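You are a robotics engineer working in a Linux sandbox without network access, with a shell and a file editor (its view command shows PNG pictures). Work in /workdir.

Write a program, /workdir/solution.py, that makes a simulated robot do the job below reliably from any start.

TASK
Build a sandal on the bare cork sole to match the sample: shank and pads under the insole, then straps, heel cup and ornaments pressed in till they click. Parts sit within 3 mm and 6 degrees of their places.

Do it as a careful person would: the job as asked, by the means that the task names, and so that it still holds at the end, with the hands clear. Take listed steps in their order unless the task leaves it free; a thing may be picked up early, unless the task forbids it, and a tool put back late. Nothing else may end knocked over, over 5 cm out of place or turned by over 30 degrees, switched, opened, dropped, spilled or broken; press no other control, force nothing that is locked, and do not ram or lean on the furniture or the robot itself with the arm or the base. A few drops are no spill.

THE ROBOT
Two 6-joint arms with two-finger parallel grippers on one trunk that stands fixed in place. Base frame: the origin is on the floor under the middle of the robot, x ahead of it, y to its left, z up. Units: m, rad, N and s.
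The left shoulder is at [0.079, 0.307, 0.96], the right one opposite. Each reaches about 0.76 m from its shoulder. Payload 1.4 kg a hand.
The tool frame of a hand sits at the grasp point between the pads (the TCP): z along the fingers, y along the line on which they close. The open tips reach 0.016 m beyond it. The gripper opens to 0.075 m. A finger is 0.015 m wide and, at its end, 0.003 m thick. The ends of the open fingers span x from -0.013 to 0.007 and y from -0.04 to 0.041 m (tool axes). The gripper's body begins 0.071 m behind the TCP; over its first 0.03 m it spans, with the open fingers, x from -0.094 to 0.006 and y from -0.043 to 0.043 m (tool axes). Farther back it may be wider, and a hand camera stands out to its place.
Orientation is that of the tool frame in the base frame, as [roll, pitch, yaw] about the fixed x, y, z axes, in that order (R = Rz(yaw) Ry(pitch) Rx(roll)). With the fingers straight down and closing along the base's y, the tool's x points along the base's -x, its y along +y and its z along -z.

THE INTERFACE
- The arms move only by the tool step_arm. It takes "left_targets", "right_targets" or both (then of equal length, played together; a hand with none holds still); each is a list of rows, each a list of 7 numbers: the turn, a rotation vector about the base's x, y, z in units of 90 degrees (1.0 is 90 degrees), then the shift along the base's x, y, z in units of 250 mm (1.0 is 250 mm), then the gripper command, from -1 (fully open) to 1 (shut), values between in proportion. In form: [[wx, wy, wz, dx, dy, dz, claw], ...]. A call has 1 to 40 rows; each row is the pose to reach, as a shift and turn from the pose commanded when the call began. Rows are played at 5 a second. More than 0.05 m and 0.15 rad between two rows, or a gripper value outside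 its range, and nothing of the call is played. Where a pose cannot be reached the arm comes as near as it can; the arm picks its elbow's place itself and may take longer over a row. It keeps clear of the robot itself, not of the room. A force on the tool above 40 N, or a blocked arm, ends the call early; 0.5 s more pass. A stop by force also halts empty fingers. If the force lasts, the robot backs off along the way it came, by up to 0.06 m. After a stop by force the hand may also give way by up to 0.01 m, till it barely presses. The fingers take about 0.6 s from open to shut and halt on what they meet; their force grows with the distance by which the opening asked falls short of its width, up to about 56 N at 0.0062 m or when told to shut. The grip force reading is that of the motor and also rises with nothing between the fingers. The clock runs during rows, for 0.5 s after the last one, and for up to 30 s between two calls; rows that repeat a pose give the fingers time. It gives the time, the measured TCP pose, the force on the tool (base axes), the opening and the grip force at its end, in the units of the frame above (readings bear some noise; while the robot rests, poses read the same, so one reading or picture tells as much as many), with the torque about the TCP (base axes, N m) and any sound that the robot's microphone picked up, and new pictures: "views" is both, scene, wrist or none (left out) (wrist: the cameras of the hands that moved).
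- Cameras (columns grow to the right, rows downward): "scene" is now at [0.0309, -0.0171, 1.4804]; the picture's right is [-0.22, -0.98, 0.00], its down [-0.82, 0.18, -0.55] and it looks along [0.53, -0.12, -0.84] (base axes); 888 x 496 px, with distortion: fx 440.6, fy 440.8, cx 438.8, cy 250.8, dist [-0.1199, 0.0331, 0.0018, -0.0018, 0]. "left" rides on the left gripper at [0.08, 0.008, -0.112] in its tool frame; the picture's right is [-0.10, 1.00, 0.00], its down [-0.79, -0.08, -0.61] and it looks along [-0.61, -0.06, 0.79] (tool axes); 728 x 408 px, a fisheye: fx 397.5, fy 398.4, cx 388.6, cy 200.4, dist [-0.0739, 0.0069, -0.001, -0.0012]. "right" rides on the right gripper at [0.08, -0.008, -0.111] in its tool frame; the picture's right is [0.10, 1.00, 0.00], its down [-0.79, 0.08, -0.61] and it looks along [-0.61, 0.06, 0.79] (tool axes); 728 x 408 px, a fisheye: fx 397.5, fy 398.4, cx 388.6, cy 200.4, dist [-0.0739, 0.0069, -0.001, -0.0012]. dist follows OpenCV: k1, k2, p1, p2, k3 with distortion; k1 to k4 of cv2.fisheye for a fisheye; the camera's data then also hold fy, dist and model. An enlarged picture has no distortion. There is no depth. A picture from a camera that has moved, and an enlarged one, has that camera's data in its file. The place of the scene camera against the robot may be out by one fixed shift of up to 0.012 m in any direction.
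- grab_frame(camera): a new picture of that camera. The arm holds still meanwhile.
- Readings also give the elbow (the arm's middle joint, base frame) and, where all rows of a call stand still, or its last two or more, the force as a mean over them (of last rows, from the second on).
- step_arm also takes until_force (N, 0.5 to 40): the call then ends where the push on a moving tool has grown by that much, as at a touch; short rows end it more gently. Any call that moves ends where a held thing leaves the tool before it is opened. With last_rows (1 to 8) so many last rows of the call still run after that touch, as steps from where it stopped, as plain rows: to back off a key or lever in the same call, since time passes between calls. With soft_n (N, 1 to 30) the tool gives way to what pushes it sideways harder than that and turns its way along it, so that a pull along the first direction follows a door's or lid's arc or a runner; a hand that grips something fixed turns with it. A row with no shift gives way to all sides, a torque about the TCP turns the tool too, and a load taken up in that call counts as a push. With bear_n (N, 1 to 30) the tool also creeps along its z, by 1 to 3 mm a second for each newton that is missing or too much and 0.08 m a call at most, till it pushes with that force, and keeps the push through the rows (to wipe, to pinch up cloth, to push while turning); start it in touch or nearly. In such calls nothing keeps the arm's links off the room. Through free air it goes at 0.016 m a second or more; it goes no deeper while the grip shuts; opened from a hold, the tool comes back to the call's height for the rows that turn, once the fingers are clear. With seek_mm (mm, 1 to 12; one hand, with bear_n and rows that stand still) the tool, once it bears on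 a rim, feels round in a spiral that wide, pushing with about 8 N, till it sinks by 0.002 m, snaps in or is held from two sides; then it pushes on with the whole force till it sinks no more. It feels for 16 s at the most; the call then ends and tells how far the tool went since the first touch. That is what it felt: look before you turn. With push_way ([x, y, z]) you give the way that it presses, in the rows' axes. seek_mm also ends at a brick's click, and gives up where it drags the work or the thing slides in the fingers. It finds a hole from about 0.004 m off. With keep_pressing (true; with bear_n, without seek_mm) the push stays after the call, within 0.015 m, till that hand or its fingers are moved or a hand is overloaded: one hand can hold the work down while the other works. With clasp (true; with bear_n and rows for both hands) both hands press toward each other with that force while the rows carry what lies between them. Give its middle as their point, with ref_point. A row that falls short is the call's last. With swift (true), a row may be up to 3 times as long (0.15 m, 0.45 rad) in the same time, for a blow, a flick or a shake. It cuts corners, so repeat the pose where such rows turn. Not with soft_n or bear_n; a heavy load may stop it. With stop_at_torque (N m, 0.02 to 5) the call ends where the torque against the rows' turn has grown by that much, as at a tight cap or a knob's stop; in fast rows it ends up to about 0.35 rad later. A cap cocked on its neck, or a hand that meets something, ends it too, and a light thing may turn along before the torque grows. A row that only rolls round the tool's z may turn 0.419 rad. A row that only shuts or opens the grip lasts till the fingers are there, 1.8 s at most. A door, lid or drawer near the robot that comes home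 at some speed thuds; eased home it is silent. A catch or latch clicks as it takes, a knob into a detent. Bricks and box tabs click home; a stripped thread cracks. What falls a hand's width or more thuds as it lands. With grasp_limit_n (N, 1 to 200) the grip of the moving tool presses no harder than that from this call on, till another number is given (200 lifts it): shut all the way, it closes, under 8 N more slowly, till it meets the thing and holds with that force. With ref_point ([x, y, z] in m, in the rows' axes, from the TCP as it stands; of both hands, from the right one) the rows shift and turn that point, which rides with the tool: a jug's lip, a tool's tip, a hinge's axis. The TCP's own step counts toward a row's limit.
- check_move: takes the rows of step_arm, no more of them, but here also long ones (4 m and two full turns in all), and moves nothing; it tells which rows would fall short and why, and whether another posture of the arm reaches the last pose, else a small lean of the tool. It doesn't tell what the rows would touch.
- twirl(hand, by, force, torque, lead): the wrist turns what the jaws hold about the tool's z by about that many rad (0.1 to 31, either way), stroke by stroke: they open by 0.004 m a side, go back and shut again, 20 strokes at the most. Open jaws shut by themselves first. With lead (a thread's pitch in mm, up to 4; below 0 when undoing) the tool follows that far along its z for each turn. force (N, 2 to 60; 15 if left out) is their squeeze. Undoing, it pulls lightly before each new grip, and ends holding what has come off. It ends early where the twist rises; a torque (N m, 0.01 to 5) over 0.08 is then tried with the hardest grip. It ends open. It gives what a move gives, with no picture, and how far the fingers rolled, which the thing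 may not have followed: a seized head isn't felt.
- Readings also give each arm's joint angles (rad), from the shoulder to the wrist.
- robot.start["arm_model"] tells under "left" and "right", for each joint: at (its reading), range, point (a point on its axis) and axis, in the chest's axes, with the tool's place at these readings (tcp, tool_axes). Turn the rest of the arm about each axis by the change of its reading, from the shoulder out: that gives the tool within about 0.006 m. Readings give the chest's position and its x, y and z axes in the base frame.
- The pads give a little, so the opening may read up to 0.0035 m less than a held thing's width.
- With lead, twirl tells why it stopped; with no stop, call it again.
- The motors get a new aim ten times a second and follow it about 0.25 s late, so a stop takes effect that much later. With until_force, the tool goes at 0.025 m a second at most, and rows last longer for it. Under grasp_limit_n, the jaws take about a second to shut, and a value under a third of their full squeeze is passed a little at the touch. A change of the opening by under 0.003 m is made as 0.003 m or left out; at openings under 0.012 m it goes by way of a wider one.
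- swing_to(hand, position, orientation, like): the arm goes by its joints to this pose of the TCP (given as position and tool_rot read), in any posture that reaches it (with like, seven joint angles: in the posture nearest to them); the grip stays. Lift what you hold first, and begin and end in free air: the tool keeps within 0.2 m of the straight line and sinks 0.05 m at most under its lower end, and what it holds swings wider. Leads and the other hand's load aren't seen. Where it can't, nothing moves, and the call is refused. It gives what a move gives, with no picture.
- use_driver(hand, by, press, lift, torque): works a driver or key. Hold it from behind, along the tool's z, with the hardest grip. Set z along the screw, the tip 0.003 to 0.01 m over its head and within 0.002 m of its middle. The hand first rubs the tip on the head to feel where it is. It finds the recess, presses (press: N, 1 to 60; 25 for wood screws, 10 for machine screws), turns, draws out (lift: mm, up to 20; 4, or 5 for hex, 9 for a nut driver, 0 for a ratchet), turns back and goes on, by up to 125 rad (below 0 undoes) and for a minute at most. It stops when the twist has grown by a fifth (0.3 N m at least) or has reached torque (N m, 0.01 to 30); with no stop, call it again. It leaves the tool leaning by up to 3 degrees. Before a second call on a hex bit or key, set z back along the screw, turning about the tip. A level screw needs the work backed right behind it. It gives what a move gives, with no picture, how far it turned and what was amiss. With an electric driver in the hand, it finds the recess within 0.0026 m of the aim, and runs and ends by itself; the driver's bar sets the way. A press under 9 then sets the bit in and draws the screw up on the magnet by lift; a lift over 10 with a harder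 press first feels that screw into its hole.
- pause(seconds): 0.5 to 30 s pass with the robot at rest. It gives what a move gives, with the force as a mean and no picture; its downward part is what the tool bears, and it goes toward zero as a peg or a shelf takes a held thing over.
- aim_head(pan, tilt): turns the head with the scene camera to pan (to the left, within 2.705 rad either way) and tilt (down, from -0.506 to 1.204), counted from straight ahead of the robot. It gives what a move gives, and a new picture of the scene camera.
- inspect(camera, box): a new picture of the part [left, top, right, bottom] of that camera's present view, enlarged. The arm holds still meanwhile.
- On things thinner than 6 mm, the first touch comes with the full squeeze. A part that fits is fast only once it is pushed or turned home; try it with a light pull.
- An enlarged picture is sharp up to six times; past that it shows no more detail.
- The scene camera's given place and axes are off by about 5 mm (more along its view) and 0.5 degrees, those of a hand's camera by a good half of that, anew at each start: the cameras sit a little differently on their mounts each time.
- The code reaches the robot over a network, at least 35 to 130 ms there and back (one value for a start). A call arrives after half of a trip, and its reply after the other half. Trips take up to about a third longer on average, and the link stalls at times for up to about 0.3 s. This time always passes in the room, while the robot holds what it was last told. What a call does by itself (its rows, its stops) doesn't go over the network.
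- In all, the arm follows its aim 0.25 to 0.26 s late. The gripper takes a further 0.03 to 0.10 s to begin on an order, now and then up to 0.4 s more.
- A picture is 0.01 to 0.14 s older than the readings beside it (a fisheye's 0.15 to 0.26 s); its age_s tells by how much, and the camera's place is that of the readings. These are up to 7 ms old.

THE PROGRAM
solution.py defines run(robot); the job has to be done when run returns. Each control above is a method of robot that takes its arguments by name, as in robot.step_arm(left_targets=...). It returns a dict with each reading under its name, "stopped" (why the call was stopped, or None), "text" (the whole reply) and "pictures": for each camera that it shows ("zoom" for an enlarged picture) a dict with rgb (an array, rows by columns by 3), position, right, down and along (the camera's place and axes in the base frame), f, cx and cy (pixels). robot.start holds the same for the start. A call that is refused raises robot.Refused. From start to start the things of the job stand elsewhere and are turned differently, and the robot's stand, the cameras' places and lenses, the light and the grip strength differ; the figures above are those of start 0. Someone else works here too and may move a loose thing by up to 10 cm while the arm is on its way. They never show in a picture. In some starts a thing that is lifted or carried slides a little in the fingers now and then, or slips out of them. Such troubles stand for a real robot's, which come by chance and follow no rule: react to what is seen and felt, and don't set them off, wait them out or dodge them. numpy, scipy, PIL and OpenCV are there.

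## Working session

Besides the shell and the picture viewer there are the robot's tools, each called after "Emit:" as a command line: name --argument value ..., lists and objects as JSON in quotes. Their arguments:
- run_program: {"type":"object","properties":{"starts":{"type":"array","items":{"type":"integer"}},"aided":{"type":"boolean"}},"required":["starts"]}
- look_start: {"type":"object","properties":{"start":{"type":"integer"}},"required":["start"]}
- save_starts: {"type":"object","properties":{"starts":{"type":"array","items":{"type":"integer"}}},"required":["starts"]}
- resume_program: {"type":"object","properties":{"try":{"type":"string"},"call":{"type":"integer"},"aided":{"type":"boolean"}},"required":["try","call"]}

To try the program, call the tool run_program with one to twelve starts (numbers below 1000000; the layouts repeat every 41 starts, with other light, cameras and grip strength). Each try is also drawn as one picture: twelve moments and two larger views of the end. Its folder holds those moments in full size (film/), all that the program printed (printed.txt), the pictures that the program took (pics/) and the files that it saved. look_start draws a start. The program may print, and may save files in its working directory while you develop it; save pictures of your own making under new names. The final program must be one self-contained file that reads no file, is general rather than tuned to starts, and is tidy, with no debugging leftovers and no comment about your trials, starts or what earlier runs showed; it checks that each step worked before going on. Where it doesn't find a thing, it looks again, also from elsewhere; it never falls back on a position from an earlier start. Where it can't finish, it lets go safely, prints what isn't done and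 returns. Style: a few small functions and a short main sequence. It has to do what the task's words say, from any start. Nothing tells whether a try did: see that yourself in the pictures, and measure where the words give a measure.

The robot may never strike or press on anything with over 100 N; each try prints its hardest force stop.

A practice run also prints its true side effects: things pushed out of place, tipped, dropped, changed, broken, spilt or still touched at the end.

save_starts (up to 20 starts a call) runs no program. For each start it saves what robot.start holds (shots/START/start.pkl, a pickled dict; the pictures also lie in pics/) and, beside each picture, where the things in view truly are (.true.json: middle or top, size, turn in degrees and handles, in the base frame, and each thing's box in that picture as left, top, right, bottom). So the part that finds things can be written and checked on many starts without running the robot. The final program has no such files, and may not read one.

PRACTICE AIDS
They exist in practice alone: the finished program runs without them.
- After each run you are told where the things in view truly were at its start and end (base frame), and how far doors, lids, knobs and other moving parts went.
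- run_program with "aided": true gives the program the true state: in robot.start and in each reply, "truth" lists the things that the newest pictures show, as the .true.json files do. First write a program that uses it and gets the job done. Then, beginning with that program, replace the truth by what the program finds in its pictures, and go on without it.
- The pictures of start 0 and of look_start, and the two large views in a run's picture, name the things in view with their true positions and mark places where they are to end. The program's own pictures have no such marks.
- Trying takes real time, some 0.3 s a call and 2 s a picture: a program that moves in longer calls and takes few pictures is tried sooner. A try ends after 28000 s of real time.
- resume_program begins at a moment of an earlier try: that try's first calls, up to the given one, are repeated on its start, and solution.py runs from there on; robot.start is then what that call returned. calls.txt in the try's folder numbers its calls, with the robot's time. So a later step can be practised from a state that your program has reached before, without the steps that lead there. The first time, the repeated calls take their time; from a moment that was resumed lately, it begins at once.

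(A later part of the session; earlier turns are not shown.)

```bash
cd /workdir && cat src/70_bench.py
```

```text
# ---------------------------------------------------------------- the bench

class Bench:
    """The hands, and what is known of where things are."""

    def __init__(self, robot):
        self.rig = Rig(robot)
        self.hands = [Hand(self.rig, side) for side in ("left", "right")]
        self.table, self.poses, self.built, self.strayed = None, {}, (), set()
        self.correction = np.eye(4)

    def solid(self, name):
        return sandal(self.built) if name == "sole" else SOLIDS[name]

    def things(self, *without):
        return [(self.solid(name), T) for name, T in self.poses.items() if name not in without]

    def room(self, *without):
        sunk = {name: shift(0, 0, -0.002 if name in ("block", "rest", "stand") else 0) @ T for name, T in self.poses.items()}
        return Room(self.table, [(self.solid(name), T) for name, T in sunk.items() if name not in without])

    def in_view(self, hand, *without):
        """What the hand's camera may see besides these things."""
        near = [(solid, T) for solid, T in self.things(*without) if np.linalg.norm(T[:3, 3] - hand.tool[:3, 3]) < 0.35]
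        held = [(SOLIDS[hand.held], hand.tool @ hand.hold)] if hand.held and hand.held not in without else []
        return near + held + [(fingers(round(hand.width, 1)), hand.tool)]

    def park(self, hand):
        goal = TUCKED + [1.1 * hand.outward, 0, 0, 0, 0, 0]
        if np.abs(hand.joints - goal).max() > 0.1:
            hand.go(*(route(hand, goal, self.room()) if self.poses else [np.r_[hand.joints[0], goal[1:]], goal]))

    def travel(self, hand, goal):
        """Takes a hand to these joint positions, with the other out of the way."""
        self.park(self.hands[hand is self.hands[0]])
        load = apply(hand.hold, few(SOLIDS[hand.held].skin[0])) if hand.held else None
        hand.go(*route(hand, goal, self.room(), load))


def overview(bench):
    """The table as seen from straight above, put together from enlarged pictures of the head's camera."""
    for hand in bench.hands:
        bench.park(hand)
    lens = bench.rig("aim_head", pan=0.0, tilt=1.0)["pictures"]["scene"]
    shots = []
    for xs, ys in itertools.product(((0.12, 0.34), (0.33, 0.57), (0.56, 0.9)), ((-0.72, -0.23), (-0.24, 0.24), (0.23, 0.72))):
        corners = np.array(list(itertools.product(xs, ys, [TABLE_Z])))
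        pixels = np.clip(raw_pixels(lens, apply(inv(Picture(lens).T), corners)), 0, lens["rgb"].shape[1::-1])
        box = np.r_[pixels.min(0), pixels.max(0)].astype(int).tolist()
        shots.append(bench.rig("inspect", camera="scene", box=box)["pictures"]["zoom"])
    return top_view(shots)


def loose(bench):
    return [name for name in SEATS if name not in bench.built]


def note(bench, found):
    """Takes down the poses of things that were found, and of the supports that some of them lie on."""
    for name, T in found.items():
        if perched(name, T):
            bench.poses[name] = T
            continue
        bench.poses[name] = T = settled(name, T)
        if name in SUPPORTS and T[2, 3] > TABLE_Z + 0.006 and name != "buckle":
            bench.poses.setdefault(SUPPORTS[name][0], raised(T, -SUPPORTS[name][1]))


def wanted(bench):
    """The solids of all things that should be on the table."""
    held = [hand.held for hand in bench.hands]
    return {name: bench.solid(name) for name in ("sole", "sample", "stand", "sign", *loose(bench)) if name not in held}


def survey(bench, least=0.015):
    """Finds what the head's camera shows; what has not moved by so much keeps the place that is known for it."""
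    view = overview(bench)
    if bench.table is None:
        bench.table = find_table(view)
    back = inv(bench.correction)
    found = Finder(view, bench.table + back[:2, 3]).search(wanted(bench), {name: back @ T for name, T in bench.poses.items()})
    for name, T in found.items():
        T = settled(name, bench.correction @ T)
        if name not in bench.poses or unseated(name, T, bench.poses[name]) > least:
            note(bench, {name: T})


def scan(bench, spot):
    """Looks down on a spot with a hand's camera for things that are missing, also on top of others."""
    room = bench.room()
    ways = [(unit(spot - (hand.forward(joints) @ hand.mount)[:3, 3])[2], hand, joints)
            for hand in bench.hands for joints in viewpoints(hand, room, spot, 0.25, 0.33, 0.12)]
    if ways:
        _, hand, joints = min(ways, key=lambda way: way[0])
        hand.opening = OPEN
        bench.travel(hand, joints)
        picture = hand.look(spot + level(oblong(0.3, 0.3), 0))
        review(bench, hand, picture, list(bench.poses), 0.025)
        missing = {name: solid for name, solid in wanted(bench).items() if name not in bench.poses}
        found = Finder(picture, bench.table, bench.in_view(hand)).search(missing, {})
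        trace("scan", spot * 100, {n: (middle_of(n, T) * 1e3).round() for n, T in found.items()})
        note(bench, found)


def fit_mount(hand, views):
    """Corrects the place of the hand's camera by where it shows the fingers: views are pictures with their openings."""
    T, info = np.eye(4), belief(np.eye(4), hand.mount, [0.002] * 3 + [0.005] * 3)
    for reach in (30, 20, 12, 8, 5, 3, 3):
        H, g = info.copy(), info @ gap(np.eye(4), T)
        for picture, width in views:
            picture = picture.placed(hand.mount)
            outline = Outline(picture, fingers(round(width, 1)), T)
            J, (offset, power) = slopes(picture, outline, T), outline.measure(picture, reach)
            w = np.clip(power / 0.6, 0, 1) ** 2 * ~outline.plain * (outline.points[:, 2] > -0.025) * min(1, outline.spacing / 12)
            w /= ((1 + (offset / (0.5 * reach)) ** 2) * 0.25 * reach) ** 2
            H, g = H + J.T @ (w[:, None] * J), g + J.T @ (w * offset)
        T = nudged(T, np.linalg.solve(H, g))
    hand.mount = inv(T) @ hand.mount


def fit_offsets(bench, sightings, guess):
    """Joint offsets and the sole's pose that agree with all sightings: hand, joint readings, sole in the camera's frame."""
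    def sole(x):
        return shift(*x[12:14], 0) @ guess @ pose(turn(2, x[14]))

    def errors(x):
        offsets = dict(zip(bench.hands, x[:12].reshape(2, 6)))
        gaps = [gap(hand.forward(joints + offsets[hand]) @ hand.mount @ seen, sole(x)) for hand, joints, seen in sightings]
        spreads = [0.001, 0.001, 0.001, 0.005, 0.005, 0.003] * len(gaps) + [0.03] * 12 + [0.008, 0.008, 0.02]
        return np.r_[np.ravel(gaps), x] / spreads

    x = least_squares(errors, np.zeros(15), loss="soft_l1", f_scale=2).x
    bench.hands[0].offsets, bench.hands[1].offsets = x[:12].reshape(2, 6)
    bench.poses["sole"] = sole(x)
    return errors(x)


def sight_sole(bench, hand):
    """Fits the sole, whose place is only roughly known, to a picture that shows the fingers too."""
    T, solid, own = bench.poses["sole"], bench.solid("sole"), bench.in_view(hand)[-1:]
    picture = hand.look(np.r_[apply(T, solid.points), apply(hand.tool, fingers(hand.opening).points)])
    fit = Fit([(picture, own)], solid, T, belief(T, picture.T, [0.02] * 3 + [0.06] * 3), (30, 24, 16, 12, 8, 5, 3, 3),
              swung(picture, solid, T, 0.05, own), 900)
    trace("calibration", hand, picture, solid, fit, T, own)
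    return picture, fit


def study(bench, hand, guess, sightings):
    """A hand looks at the sole and its own fingers from several sides. Gives the pictures with their openings."""
    fit_offsets(bench, sightings, guess)
    spots = viewpoints(hand, bench.room(), guess[:3, 3] + TOP * MM * UP, 0.2, 0.34, 0.09)
    apart, views = 10 + hand.forward(spots)[:, 2, 3], []
    for opening in (75, 20, 60, 35, 50, 75, 20, 60, 35):
        hand.opening, goal = opening, spots[apart.argmax()]
        apart = np.minimum(apart, np.linalg.norm((spots - goal) * [1.5, 1, 1, 1, 1, 0.5], axis=1))
        with contextlib.suppress(Trouble):
            bench.travel(hand, goal)
            picture, fit = sight_sole(bench, hand)
            if fit.quality > 0.5:
                views.append((picture, hand.width))
                sightings.append((hand, hand.joints - hand.offsets, inv(picture.T) @ fit.T))
                fit_offsets(bench, sightings, guess)
        if len(views) == 6:
            break
    return views


def calibrate(bench):
    """Learns where the hands truly are, and does so afresh if the sole was moved meanwhile."""
    for _ in range(3):
        guess, sightings = bench.poses["sole"], []
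        views = {hand: study(bench, hand, guess, sightings) for hand in bench.hands}
        bench.poses["sole"] = guess
        survey(bench, 0.005)
        if bench.poses["sole"] is guess:
            break
    for hand in bench.hands:
        if len(views[hand]) < 3:
            raise Trouble("a hand's camera does not make out the sole")
        fit_mount(hand, views[hand])
    trace("residuals", fit_offsets(bench, sightings, guess)[:-15].reshape(-1, 6).std(0))
    moved_by = shift(bench.poses["sole"][:3, 3] - guess[:3, 3])
    bench.poses.update({name: moved_by @ T for name, T in bench.poses.items() if name != "sole"})
    bench.table, bench.correction = bench.table + moved_by[:2, 3], moved_by @ bench.correction


def trace(*what):
    pass


def reaches(picture, T, first):
    """Ever shorter distances (pixels) over which to look for edges near a pose, from so many millimetres down."""
    return np.maximum(np.geomspace(first, 0.5, 5) * MM * picture.scale(T[:3, 3]), 3)


def doubtful(name, fit, least):
    """Whether a fit is too poor to trust; silver mirrors what is round it, and so shows fewer edges."""
    return fit.quality < least * (0.7 if name == "large stud" else 1)


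def best_fit(fits, enough=0.85):
    """The first of these fits that is good enough, or else the best; a later one has to be clearly better."""
    best = None
    for fit in fits:
        best = fit if best is None or fit.quality > best.quality + 0.05 else best
        if best.quality > enough:
            break
    return best


def unevenness(picture, name, T, others):
    """How much the brightness varies where the flat underside of a stud would show."""
    radius, view = SOLIDS[name].high[0] / MM, inv(picture.T)
    points = apply(T, np.concatenate([level(circle(share * radius, n=40), STUD_PIN) for share in (0.5, 0.62, 0.74, 0.86)]) * MM)
    local = apply(view, points)
    depths = [solid.hit(view @ place, local[:, :2] / local[:, 2:])[0] for solid, place in [(SOLIDS[name], T), *others]]
    shown = np.min(depths, 0) > local[:, 2] - 0.3 * MM
    return np.ptp(np.percentile(picture.read(picture.pixels(points[None, shown]), 0.8)[..., 0], (10, 90))) if shown.any() else 1


def refit(bench, hand, picture, name, reach, doubt=0.0):
    """Fits a thing that lies within reach (metres) of its known place to a hand's picture.
    Where the fit is worse than doubt, the thing may have come to lean on another or fallen over."""
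    solid, known, others = bench.solid(name), bench.poses[name], bench.in_view(hand, name)
    middle, eye = middle_of(name, known), picture.T[:3, 3]

    def fitted(T, far=1.0, aloft=False):
        height = 0.005 if aloft else 0.002
        roll = 0.15 if aloft else 0.1 if name == "heel cup" or name not in ARCHES and T[2, 2] < 0.95 or T[2, 2] < -0.5 else 0.012
        weights, own = np.array([reach, reach, 2 * height]) ** -2, middle_of(name, T)
        ray = middle_of(name, swung(picture, solid, T, reach, others[-1:])) - eye
        start = shift(eye + far * ray * ((weights * ray) @ (own - eye)) / ((weights * ray) @ ray) - own) @ T
        prior = belief(T, shift(own), [0.01, 0.01, height, roll, roll, 0.1])
        return Fit([(picture, others)], solid, T, prior, reaches(picture, T, 3.5), start)

    fit = best_fit(fitted(known, far, perched(name, known)) for far in (1, 0.96, 1.04))
    if fit.quality < doubt:
        floors = {0.0, round(max(0, lowest(name, known)), 2)}
        tilted = [fitted(shift(middle) @ pose(prop) @ shift(-middle) @ known, far, True) for prop in PROPS for far in (1, 1.05)]
        fallen = [fitted(lying(name, tilt, *middle[:2], yaw, floor), 1, floor > 0) for floor in floors if name in CARRIERS
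                  for tilt in TILTS[name] for yaw in yaws_of(name, tilt, 30)]
        fit = max(fit, *tilted, *fallen, key=lambda f: f.quality + 0.08 * (f is fit) - 0.04 * (f in tilted))
    if doubt and name in STUDS:
        ways = [fit, fitted(fit.T @ pose(turn(0, np.pi), [0, 0, 16.2 * MM]), 1, perched(name, fit.T))]
        dome, pin = sorted(ways, key=lambda f: f.T[:3, 2] @ (middle - eye))
        trace("evenness", dome.quality, pin.quality, unevenness(picture, name, pin.T, others[-1:]) * 100)
        fit = pin if pin.quality - dome.quality > (0.12 if unevenness(picture, name, pin.T, others[-1:]) > 0.09 else -0.12) else dome
    trace(name, hand, picture, solid, fit, known, others)
    return fit


def review(bench, hand, picture, names, reach):
    """Corrects the places of those of these things that a hand's picture shows."""
    for name in names:
        middle = middle_of(name, bench.poses[name])
        if name not in ("block", "rest") and picture.shows(middle) and np.linalg.norm(middle - picture.T[:3, 3]) < 0.38:
            fit = refit(bench, hand, picture, name, reach)
            if fit.quality > 0.65 and fit.seen > 100:
                note(bench, {name: fit.T})


def watch(bench, hand, name, reach, wide=False):
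    """Looks at a loose part and notes where it is; a wide look notes its neighbours too."""
    points = apply(bench.poses[name], SOLIDS[name].points)
    margin = (0.09 if wide else reach) * np.array([[1, 0, 0], [-1, 0, 0], [0, 1, 0], [0, -1, 0]])
    picture = hand.look((few(points)[:, None] + margin).reshape(-1, 3))
    fit = refit(bench, hand, picture, name, reach, 0.88 if name in bench.strayed else 0.65)
    if doubtful(name, fit, 0.45 if name in bench.strayed else 0.55):
        raise Trouble(f"the {name} is not where it was")
    bench.poses[name] = fit.T
    if wide:
        review(bench, hand, picture, [other for other in bench.poses if other != name], reach)
```

```bash
cd /workdir && cat src/80_work.py src/85_fit.py src/90_main.py
```

```text
# ---------------------------------------------------------------- taking and putting down

SQUEEZE = {"insole": 20, "heel pad": 20, "forefoot pad": 20}
SMALL = ("heel pad", "forefoot pad", *CARRIERS)


def approach(bench, name, plan):
    """Brings a hand close to the part and sees exactly where that lies. Gives the hand, the grasp and the tool's pose."""
    last = None
    for habit in (1, 4, 20, 40, 80, 80):
        hand, grasp, tool = plan.choose(bench.poses[name], bench.room(name), habit)
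        off = gap(backed(tool, STANDOFF), hand.tool)
        if hand is last and np.linalg.norm(off[:3]) < 0.006 and np.linalg.norm(off[3:]) < 0.06:
            return hand, grasp, tool
        hand.opening = grasp.opening if hand is last else max(grasp.opening, 60)
        hovers, play = hand.inverse(np.array([backed(tool, by) for by in (STANDOFF, 0.05, 0.07, 0.09)]))
        clear = (play > 0.03) & (bench.room().clearance(hand, hovers, hand_balls(hand.opening))[0] > 0.01)
        hand.tried = hovers[:1]
        bench.travel(hand, hovers[0 if hand is last else np.flatnonzero(clear).max(initial=0)])
        watch(bench, hand, name, 0.008 if hand is last else 0.025, wide=hand is not last)
        last = hand
    raise Trouble(f"the hand does not get to the {name}")


def held_points(hand):
    return apply(hand.tool @ hand.hold, few(SOLIDS[hand.held].points))


def check_hold(bench, hand, picture=None, spread=(0.001, 0.0003, 0.001, 0.01, 0.03, 0.01)):
    """Measures how the part sits between the fingers, where it may have slid. A small part's range takes a close look."""
    name, tool, wide = hand.held, hand.tool, picture is not None
    picture, solid = picture or hand.look(held_points(hand)), (CLOSE_UP if hand.grasp.final else SOLIDS)[name]
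    T, others, pads = tool @ hand.hold, bench.in_view(hand, name), tool @ shift(0, 0, 0.012)

    def fits():
        slack = belief(T, pads, (0.004, 0.0005, 0.004, 0.04, 0.15, 0.04))
        rough = (Fit([(picture, others)], SOLIDS[name], T, slack, reaches(picture, tool, 5),
                     swung(picture, SOLIDS[name], T, reach, others[-1:])).T for reach in (0.002, 0.012))
        for guess in itertools.chain([T], rough):
            yield Fit([(picture, others)], solid, guess, belief(guess, pads, spread), reaches(picture, tool, 2), count=800)

    fit = best_fit(fits())
    trace("hold " + name, hand, picture, solid, fit, T, others)
    if doubtful(name, fit, 0.4):
        raise Trouble(f"the {name} is not held as it should be")
    step = middle_of(name, fit.T) - middle_of(name, T)
    ray = unit(middle_of(name, T) - picture.T[:3, 3]) * (wide and name in SMALL)
    hand.hold = inv(tool) @ shift(-ray * (ray @ step)) @ fit.T
    if ray.any() and np.linalg.norm(np.cross(ray, step)) > 1.2 * MM:
        check_hold(bench, hand, spread=(0.004, 0.0005, 0.004, 0.04, 0.1, 0.04))


def feel(hand, name, T, tool):
    """The shift from where a part seems to lie to where it is felt: on its top, or for a stud on the table beside it."""
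    ray = unit(middle_of(name, T) - (hand.tool @ hand.mount)[:3, 3])
    opening, height = (hand.opening, TABLE_Z + lowest(name, T)) if name in STUDS else (0, top_of(name, T)[2])
    hand.grip(opening)
    touch = raised(tool, height - apply(tool, tips(0))[:, 2].min())
    hand.reach(backed(raised(touch, 0.007), 0.015), raised(touch, 0.007))
    hand.reach(raised(touch, -0.005), free=False)
    rise = np.clip((hand.tool - touch)[2, 3], -0.006, 0.006)
    trace("felt", name, gap(hand.tool, touch)[:3] * 1000, hand.reading("ft_force"))
    hand.reach(raised(touch, rise + 0.006))
    return shift(rise * np.r_[ray[2] * ray[:2], 1])


def pick(bench, name, plan):
    hand, grasp, tool = approach(bench, name, plan)
    T, hand.opening = bench.poses[name], grasp.opening
    tilted = perched(name, T) or name not in STUDS and T[2, 2] < 0.99
    if tilted or name in UPPERS or name == "shank" and not grasp.final:
        hand.reach(backed(tool, 0.02), tool)
    else:
        tool = feel(hand, name, T, tool) @ tool
        hand.grip(grasp.opening)
        hand.reach(tool)
    for _ in range(3):
        off = gap(tool, hand.tool)
        trace("at grasp", off * 1000)
        if abs(off[2]) < 1.1 * MM and np.linalg.norm(off[:3]) < 2.2 * MM:
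            break
        if off[2] < -8 * MM:
            hand.reach(raised(hand.tool, 0.02))
            raise Trouble("something is in the way of the fingers")
        hand.reach(tool)
    hand.held, hand.grasp, hand.origin = name, grasp, hand.tool
    hand.hold = shift((inv(hand.tool) @ tool)[:3, 3] * [1, 0, 1]) @ inv(grasp.T)
    del bench.poses[name]
    hand.grip(0, grasp_limit_n=SQUEEZE.get(name, 30))
    trace("gripped", name, hand.width, grasp.width, hand.reading("finger_force"))
    hand.reach(raised(tool, 0.025))
    check_hold(bench, hand, spread=(0.001, 0.0005, 0.001, 0.04, 0.04, 0.04))
    return hand


def let_go(hand):
    """Opens the fingers and draws them back; gives the pose at which the part was left."""
    T, tool = hand.tool @ hand.hold, hand.tool
    hand.push(tool, T[:3, 3], 0 * UP, 1)
    hand.grip(max(hand.grasp.opening, 13))
    hand.held = None
    hand.reach(tool @ shift(0.008 * hand.grasp.away), tool @ shift(0.025 * hand.grasp.away))
    return T


def put_down(bench, hand, goal):
    name = hand.held
    bench.travel(hand, hand.inverse(raised(goal, 0.02) @ inv(hand.hold))[0])
    with contextlib.suppress(Trouble):
        check_hold(bench, hand)
    hand.reach(raised(goal, 0.005) @ inv(hand.hold), raised(goal, -0.003) @ inv(hand.hold), free=False)
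    trace("put down", gap(hand.tool @ hand.hold, goal) * 1000)
    bench.poses[name] = settled(name, let_go(hand))
    bench.strayed |= {name} & set(CARRIERS)


def put_back(bench, hand):
    """Returns what the hand still holds to where it was taken from."""
    name = hand.held
    with contextlib.suppress(*MISHAPS):
        hand.grip(0)
        if hand.width > 1:
            hand.reach(raised(hand.tool, 0.015))
            bench.travel(hand, hand.inverse(raised(hand.origin, 0.02))[0])
            hand.reach(raised(hand.origin, 0.006), hand.origin, free=False)
    bench.poses[name] = hand.tool @ hand.hold
    with contextlib.suppress(*MISHAPS):
        let_go(hand)
    hand.held = None


# ---------------------------------------------------------------- fitting the parts

DEPTHS = {**dict.fromkeys(SEATS, TAB), **{name: pocket[3] for name, pocket in POCKETS.items()}, "insole": TOP - FLOOR, **PINS}
SEARCH = [(0, 0), (0, 0), (1.3, 0), (-1.3, 0), (0, 0), (2.6, 0), (-2.6, 0), (0, 1.2), (0, -1.2), (0, 0), (3.9, 0), (-3.9, 0)]
RANGE_DOUBTS = {"insole": 0.0007, "shank": 0.002}
FORCES = (12, 19, 24, 28, 32, 35)
SHOULDER, WRIST_JOINTS = np.array([0, 1, 0, 0, 0, 0]), np.array([0, 0, 0, 1, 1, 1])


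def look_at_seat(bench, hand, name):
    T = bench.poses["sole"] @ SEATS[name]
    around = np.array(list(itertools.product((-0.05, 0.05), (-0.05, 0.05), (0.005,))))
    return hand.look(np.r_[apply(T, np.r_[around, few(SOLIDS[name].points)]), hand.tool[None, :3, 3]])


def sight_seat(bench, hand, picture, name):
    """Measures the sole in a picture, unless the held part hides it, and gives the pose in which the part belongs."""
    T, solid, others = bench.poses["sole"], bench.solid("sole"), bench.in_view(hand, "sole")
    prior = belief(T, T @ SEATS[name], [0.004, 0.004, 0.002, 0.01, 0.01, 0.02])
    fit = best_fit((Fit([(picture, others)], solid, T, prior, reaches(picture, T @ SEATS[name], first),
                        swung(picture, solid, T, reach, others[-2:]), 1500)
                    for reach, first in ((0.01, 4), (0.003, 8), (0.02, 4))), 0.8)
    trace("sole", hand, picture, solid, fit, T, others)
    if fit.quality > 0.45:
        bench.poses["sole"] = fit.T
    elif fit.seen > 60:
        bench.strayed.add("sole")
        raise Trouble("the sole is not where it was")
    if name not in CARRIERS:
        return bench.poses["sole"] @ SEATS[name]
    T, solid = bench.poses["sole"] @ SEATS[CARRIERS[name]], CLOSE_UP[CARRIERS[name]]
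    others.append((sandal(tuple(part for part in bench.built if part != CARRIERS[name])), bench.poses["sole"]))
    fit = Fit([(picture, others)], solid, T, [0.0004] * 3 + [0.015, 0.005, 0.01], reaches(picture, T, 2))
    trace("carrier", hand, picture, solid, fit, T, others)
    return fit.T @ inv(SEATS[CARRIERS[name]]) @ SEATS[name]


def sight_held(bench, hand):
    """Measures the held part and its seat in one picture."""
    picture = look_at_seat(bench, hand, hand.held)
    check_hold(bench, hand, picture)
    return sight_seat(bench, hand, picture, hand.held)


def span_of(name):
    return 0 if name in ROUND else 0.007 if name == "buckle" else 0.8 * SOLIDS[name].high[:2].max()


def miss_of(name, off):
    """The farthest sideways shift of a part's mating points, for this gap between two poses."""
    return np.hypot(*off[:2]) + span_of(name) * abs(off[5])


def mouth_of(hand, seat_pose):
    """The pose at which the held part, or else the fingertips, come down on the rim of its place."""
    below = max(0, -apply(inv(hand.hold), tips(hand.width))[:, 2].min())
    return raised(seat_pose, DEPTHS[hand.held] * MM + below)


def line_up(bench, hand, twin, aside):
    """Aims the held part with the wrist, so that the shoulder alone will lower it into its place.
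    Gives the pose at the mouth of that, and the turn of the joints for each metre of rise."""
    name = hand.held
    for tries in range(12):
        mouth = shift(aside) @ mouth_of(hand, sight_held(bench, hand) @ twin)
        joints, T = hand.joints, hand.tool @ hand.hold
        J, off = hand.jacobian(joints, T[:3, 3]), gap(mouth, T)
        weights = np.array([1, 1, 1, 0.01, 0.01, span_of(name) + 0.005])
        step = np.linalg.lstsq(J * (SHOULDER + WRIST_JOINTS) * weights[:, None], off * weights, rcond=None)[0]
        tilt, miss = np.hypot(*(off - J @ step)[3:5]), miss_of(name, off - J[:, 1] * off[2] / J[2, 1])
        trace("aim", off * [1e3, 1e3, 1e3, 57, 57, 57], f"miss {miss * 1e3:.1f} tilt {tilt * 57:.1f}")
        ready = -off[2] < 8 * MM and tilt * (span_of(name) + 0.03) < (1.2 + 0.15 * tries) * MM
        if ready and miss < (0.6 + 0.1 * tries) * MM:
            return mouth, SHOULDER / J[2, 1]
        if ready and -step[1] * J[2, 1] > 1.5 * MM and -off[2] > 1 * MM:
            hand.go(joints + step * WRIST_JOINTS)
        else:
            hand.go(hand.inverse(mouth @ inv(hand.hold))[0] + SHOULDER * 4.5 * MM / J[2, 1], pace=0.01)
    raise Trouble(f"the {name} cannot be lined up")


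def set_in(bench, hand, twin):
    """Lowers the held part into the mouth of its place. While it lands beside that, tries along and across the line of sight."""
    name = hand.held
    bench.travel(hand, hand.inverse(raised(mouth_of(hand, bench.poses["sole"] @ SEATS[name] @ twin), 0.012) @ inv(hand.hold))[0])
    sight = unit((hand.tool @ hand.hold - hand.tool @ hand.mount)[:3, 3] * [1, 1, 0])
    for tries, (along, across) in enumerate(SEARCH):
        mouth, rise = line_up(bench, hand, twin, (along * sight + across * np.cross(UP, sight)) * MM * (name not in INLAYS))
        level_with = hand.joints + rise * gap(mouth, hand.tool @ hand.hold)[2]
        hand.go(level_with - 3.5 * MM * rise, pace=0.002, free=False)
        if name not in INLAYS:
            trace("landed", gap(hand.tool @ hand.hold, mouth) * [1e3, 1e3, 1e3, 57, 57, 57])
            hand.push(raised(mouth, -0.002) @ inv(hand.hold), mouth[:3, 3], -5 * UP)
        mouth = mouth_of(hand, sight_seat(bench, hand, look_at_seat(bench, hand, name), name) @ twin)
        off = gap(mouth, hand.tool @ hand.hold)
        trace("down", -off * [1e3, 1e3, 1e3, 57, 57, 57])
        if off[2] > 1.6 * MM or name in INLAYS and miss_of(name, off) < (0.9 + 0.1 * tries) * MM:
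            return mouth
        hand.push(hand.tool, mouth[:3, 3], 0 * UP, 1)
        hand.go(level_with + 4.5 * MM * rise, pace=0.004)
    raise Trouble(f"the {name} does not go in")


def bear_down(hand, tool, point, forces):
    """Presses on a point, harder and harder until there is a click."""
    before = len(hand.rig.clicks)
    for force in forces:
        hand.push(tool, point, -force * UP, 3)
        trace("pressed", force, gap(hand.tool, tool) * [1e3, 1e3, 1e3, 57, 57, 57], hand.reading("ft_force"), sum(hand.rig.clicks[before:]))
        if hand.rig.clicked(before):
            break
    hand.push(tool, point, -2 * UP, 3)


def tipped(name, T):
    """Poses of an inlay that has caught on one side of its hollow."""
    rise = DEPTHS[name] * MM / 2
    for way in turn(2, np.arange(8) * np.pi / 4)[:, 0]:
        slope = 3 * rise / np.ptp(apply(T, SOLIDS[name].points) @ way)
        yield nudged(T, np.r_[0.002 * way + rise * UP, slope * np.cross(way, UP)])


def sight_part(bench, hand, name, guess, twin):
    """Measures a part that was left in its place: gives its pose and its seat. Its range from the camera is in some doubt."""
    guess, picture = inv(bench.poses["sole"]) @ guess, look_at_seat(bench, hand, name)
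    bench.poses[name] = bench.poses["sole"] @ SEATS[name]
    seat_pose, solid, others = sight_seat(bench, hand, picture, name) @ twin, SOLIDS[name], bench.in_view(hand, name)

    def fitted(T, spread):
        prior = belief(T, T, spread * np.r_[1, 1, 1, 1 / solid.high[[1, 0]], 1 / solid.radius])
        return Fit([(picture, others)], solid, T, prior, reaches(picture, T, 2.5))

    fit = fitted(seat_pose, 0.0005)
    if fit.quality < (0.95 if name == "shank" else 0.85):
        guesses = [seat_pose, bench.poses["sole"] @ guess, *(tipped(name, seat_pose) if name in INLAYS else ())]
        trace("home", fit.quality)
        fit = max(fit, *(fitted(T, 0.002) for T in guesses), key=lambda f: f.quality + 0.08 * (f is fit))
    trace("part " + name, hand, picture, solid, fit, seat_pose, others)
    if doubtful(name, fit, 0.5):
        raise Trouble(f"the {name} is not at its place")
    ray, doubt = unit(fit.T[:3, 3] - picture.T[:3, 3]), RANGE_DOUBTS.get(name, 0.005)
    bench.poses[name] = shift(ray * np.clip((seat_pose - fit.T)[:3, 3] @ ray, -doubt, doubt)) @ fit.T
    return bench.poses[name], seat_pose


def fingertip_at(bench, hand, name, point, edge):
    """The best pose of the closed hand for pressing down on a point, so many mm toward the lower edge of its end."""
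    turns = [turn(2, yaw) @ turn(1, np.pi + lean) for yaw in np.radians(range(0, 360, 15)) for lean in np.radians(range(-45, 46, 5))]
    tools = np.array([pose(R, point - R @ [-edge * MM * np.clip(5 * R[2, 0], -1, 1), 0, 17.2 * MM]) for R in turns])
    costs = posture_costs(hand, bench.room(name), raised(tools, 0.012), 0) + 2 * np.abs(tools[:, 2, 0])
    costs += 0.5 * np.abs(hand.inverse(tools)[0] - hand.joints).max(1)
    if np.isinf(costs.min()):
        raise Trouble("there is no room for a fingertip")
    return tools[costs.argmin()]


def press_home(bench, hand, name):
    """Presses on the top of a part with the closed fingertips."""
    point = top_of(name, bench.poses["sole"] @ SEATS[name])
    tool, hand.opening = shift(-point) @ fingertip_at(bench, hand, name, point, 4.5), 0
    bench.travel(hand, hand.inverse(shift(point + 0.014 * UP) @ tool)[0])
    point = top_of(name, sight_seat(bench, hand, look_at_seat(bench, hand, name), name))
    tool = shift(point) @ tool
    hand.reach(raised(tool, 0.006))
    trace("over", gap(hand.tool, tool) * 1e3, tool[2, :3])
    hand.reach(raised(tool, -0.002), free=False)
    bear_down(hand, tool, point, FORCES)
    hand.reach(raised(tool, 0.01), raised(tool, 0.025))


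def stroke(bench, hand, name, T, seat_pose):
    """Presses on an inlay with the closed fingertips and draws it toward its place."""
    top, way = top_of(name, T), ((seat_pose - T)[:3, 3] + 0.01 * T[:3, 2]) * [1, 1, 0]
    back, tool = hand.joints, fingertip_at(bench, hand, name, top, 7.7)
    hand.grip(0)
    hand.reach(raised(tool, 0.02), raised(tool, 0.006))
    hand.reach(raised(tool, -0.003), free=False)
    start = hand.tool
    for drag in (0.8, 1.3, 1.7, 2.1):
        hand.push(shift(way - 0.002 * UP) @ start, top, drag * unit(way) - 2.5 * UP, 1)
        trace("stroke", drag, (hand.tool - start)[:3, 3] * 1e3)
        if (hand.tool - start)[:3, 3] @ unit(way) > np.linalg.norm(way) + 1.5 * MM:
            break
    hand.push(hand.tool, top, -6 * UP)
    hand.push(hand.tool, top, 0 * UP, 1)
    hand.go(hand.inverse(raised(hand.tool, 0.012))[0], back, pace=0.02)


def fit_in(bench, hand, twin):
    """Puts the held part into its place, and sees that it sits there and, unless it is an inlay, has clicked."""
    name, before = hand.held, len(bench.rig.clicks)
    try:
        mouth = set_in(bench, hand, twin)
        if name in UPPERS and not bench.rig.clicked(before):
            hand.grip(0, grasp_limit_n=30 if name in ARCHES else 45)
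            middle = mouth @ seat(0, CUP_MIDDLE if name == "heel cup" else 0, 0)
            bear_down(hand, raised(mouth, -DEPTHS[name] * MM) @ inv(hand.hold), middle[:3, 3], FORCES[:5])
    except Trouble:
        if not bench.rig.clicked(before):
            raise
    T = let_go(hand)
    for tries in range(7 if name in INLAYS else 5):
        if name not in INLAYS and bench.rig.clicked(before):
            return
        T, seat_pose = sight_part(bench, hand, name, T, twin)
        trace("unseated", unseated(name, T, seat_pose) * 1e3)
        if name in INLAYS and unseated(name, T, seat_pose) < (1.8 + 0.1 * tries) * MM:
            return
        if name in INLAYS:
            stroke(bench, hand, name, T, seat_pose)
        elif unseated(name, T, seat_pose) < 0.008 and name != "heel cup" and tries < 4:
            press_home(bench, hand, name)
        else:
            break
    raise Trouble(f"the {name} does not sit right")


def install(bench, name):
    """Takes a part to its place, by way of the table if it has to be turned or handed over."""
    plan = Plan(bench.hands, name, bench.poses[name], bench.poses["sole"] @ SEATS[name], bench.room(name))
    for _ in range(5):
        hand = pick(bench, name, plan)
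        goal, seated = plan.goal(hand, hand.grasp, inv(hand.hold))
        if seated:
            fit_in(bench, hand, inv(plan.seats[0]) @ goal)
            bench.built += (name,)
            bench.poses.pop(name, None)
            trace("built", name)
            return
        put_down(bench, hand, goal)
    raise Trouble(f"the {name} cannot be brought to its place")


# ---------------------------------------------------------------- the job

def locate(bench, name, near=None, overall=True):
    """Finds a thing: close to where it was last, then from the head, then all over the table with the hands' cameras."""
    if near is not None and name not in bench.poses:
        scan(bench, np.r_[np.clip(near[:2, 3], bench.table[0] + 0.05, bench.table[1] - 0.05), TABLE_Z])
    if overall and name not in bench.poses:
        survey(bench)
    grid = [np.r_[bench.table[0] + (x, y), TABLE_Z] for y in np.linspace(0.14, 1.06, 6) for x in (0.1, 0.3)]
    neighbour = bench.poses.get(SUPPORTS.get(name, ("stand",))[0]) if near is None else near
    for spot in sorted(grid, key=lambda spot: 0 if neighbour is None else np.linalg.norm(spot - neighbour[:3, 3])):
        if name not in bench.poses:
            scan(bench, spot)
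    if name not in bench.poses:
        raise Missing(f"the {name} is nowhere to be seen")


def build(bench, name):
    """Installs one part, and starts on it afresh after any mishap."""
    last = None
    for hand in bench.hands:
        hand.tried, hand.failed = [], []
    for tries in range(10):
        try:
            locate(bench, name, last, overall=tries % 3 != 2)
            if "sole" in bench.strayed:
                survey(bench)
                bench.strayed.remove("sole")
            return install(bench, name)
        except MISHAPS as trouble:
            print(f"{name}: {trouble}")
            trace("TROUBLE", trouble)
            if isinstance(trouble, Missing) and tries > 1:
                break
        for hand in bench.hands:
            hand.tried, hand.failed = [], [*hand.failed, *hand.tried]
            if hand.held:
                put_back(bench, hand)
        last = bench.poses.pop(name, last)
        bench.strayed.add(name)
    raise Trouble(f"the {name} could not be fitted")


def secure(bench):
    """Presses the ornaments, and their straps with them, once more if a part was heard to come loose."""
    for name, hand in itertools.product(CARRIERS, bench.hands):
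        if sum(bench.rig.clicks) < len(UPPERS) + len(CARRIERS):
            with contextlib.suppress(Trouble):
                press_home(bench, hand, name)
    if sum(bench.rig.clicks) < len(UPPERS) + len(CARRIERS):
        print("A part came loose again and could not be pressed home.")


def prepare(bench):
    """Learns where the table and all things are, and where the hands truly are."""
    for hand in bench.hands:
        hand.synchronise()
    survey(bench)
    locate(bench, "sole")
    calibrate(bench)
    for name in wanted(bench):
        with contextlib.suppress(Trouble):
            locate(bench, name, overall=False)


def run(robot):
    bench = Bench(robot)
    try:
        prepare(bench)
        for name in SEATS:
            build(bench, name)
        secure(bench)
    except MISHAPS as trouble:
        print(f"Stopped: {trouble}. Not fitted: {', '.join(loose(bench))}.")
    for hand in bench.hands:
        with contextlib.suppress(*MISHAPS):
            bench.park(hand)
```

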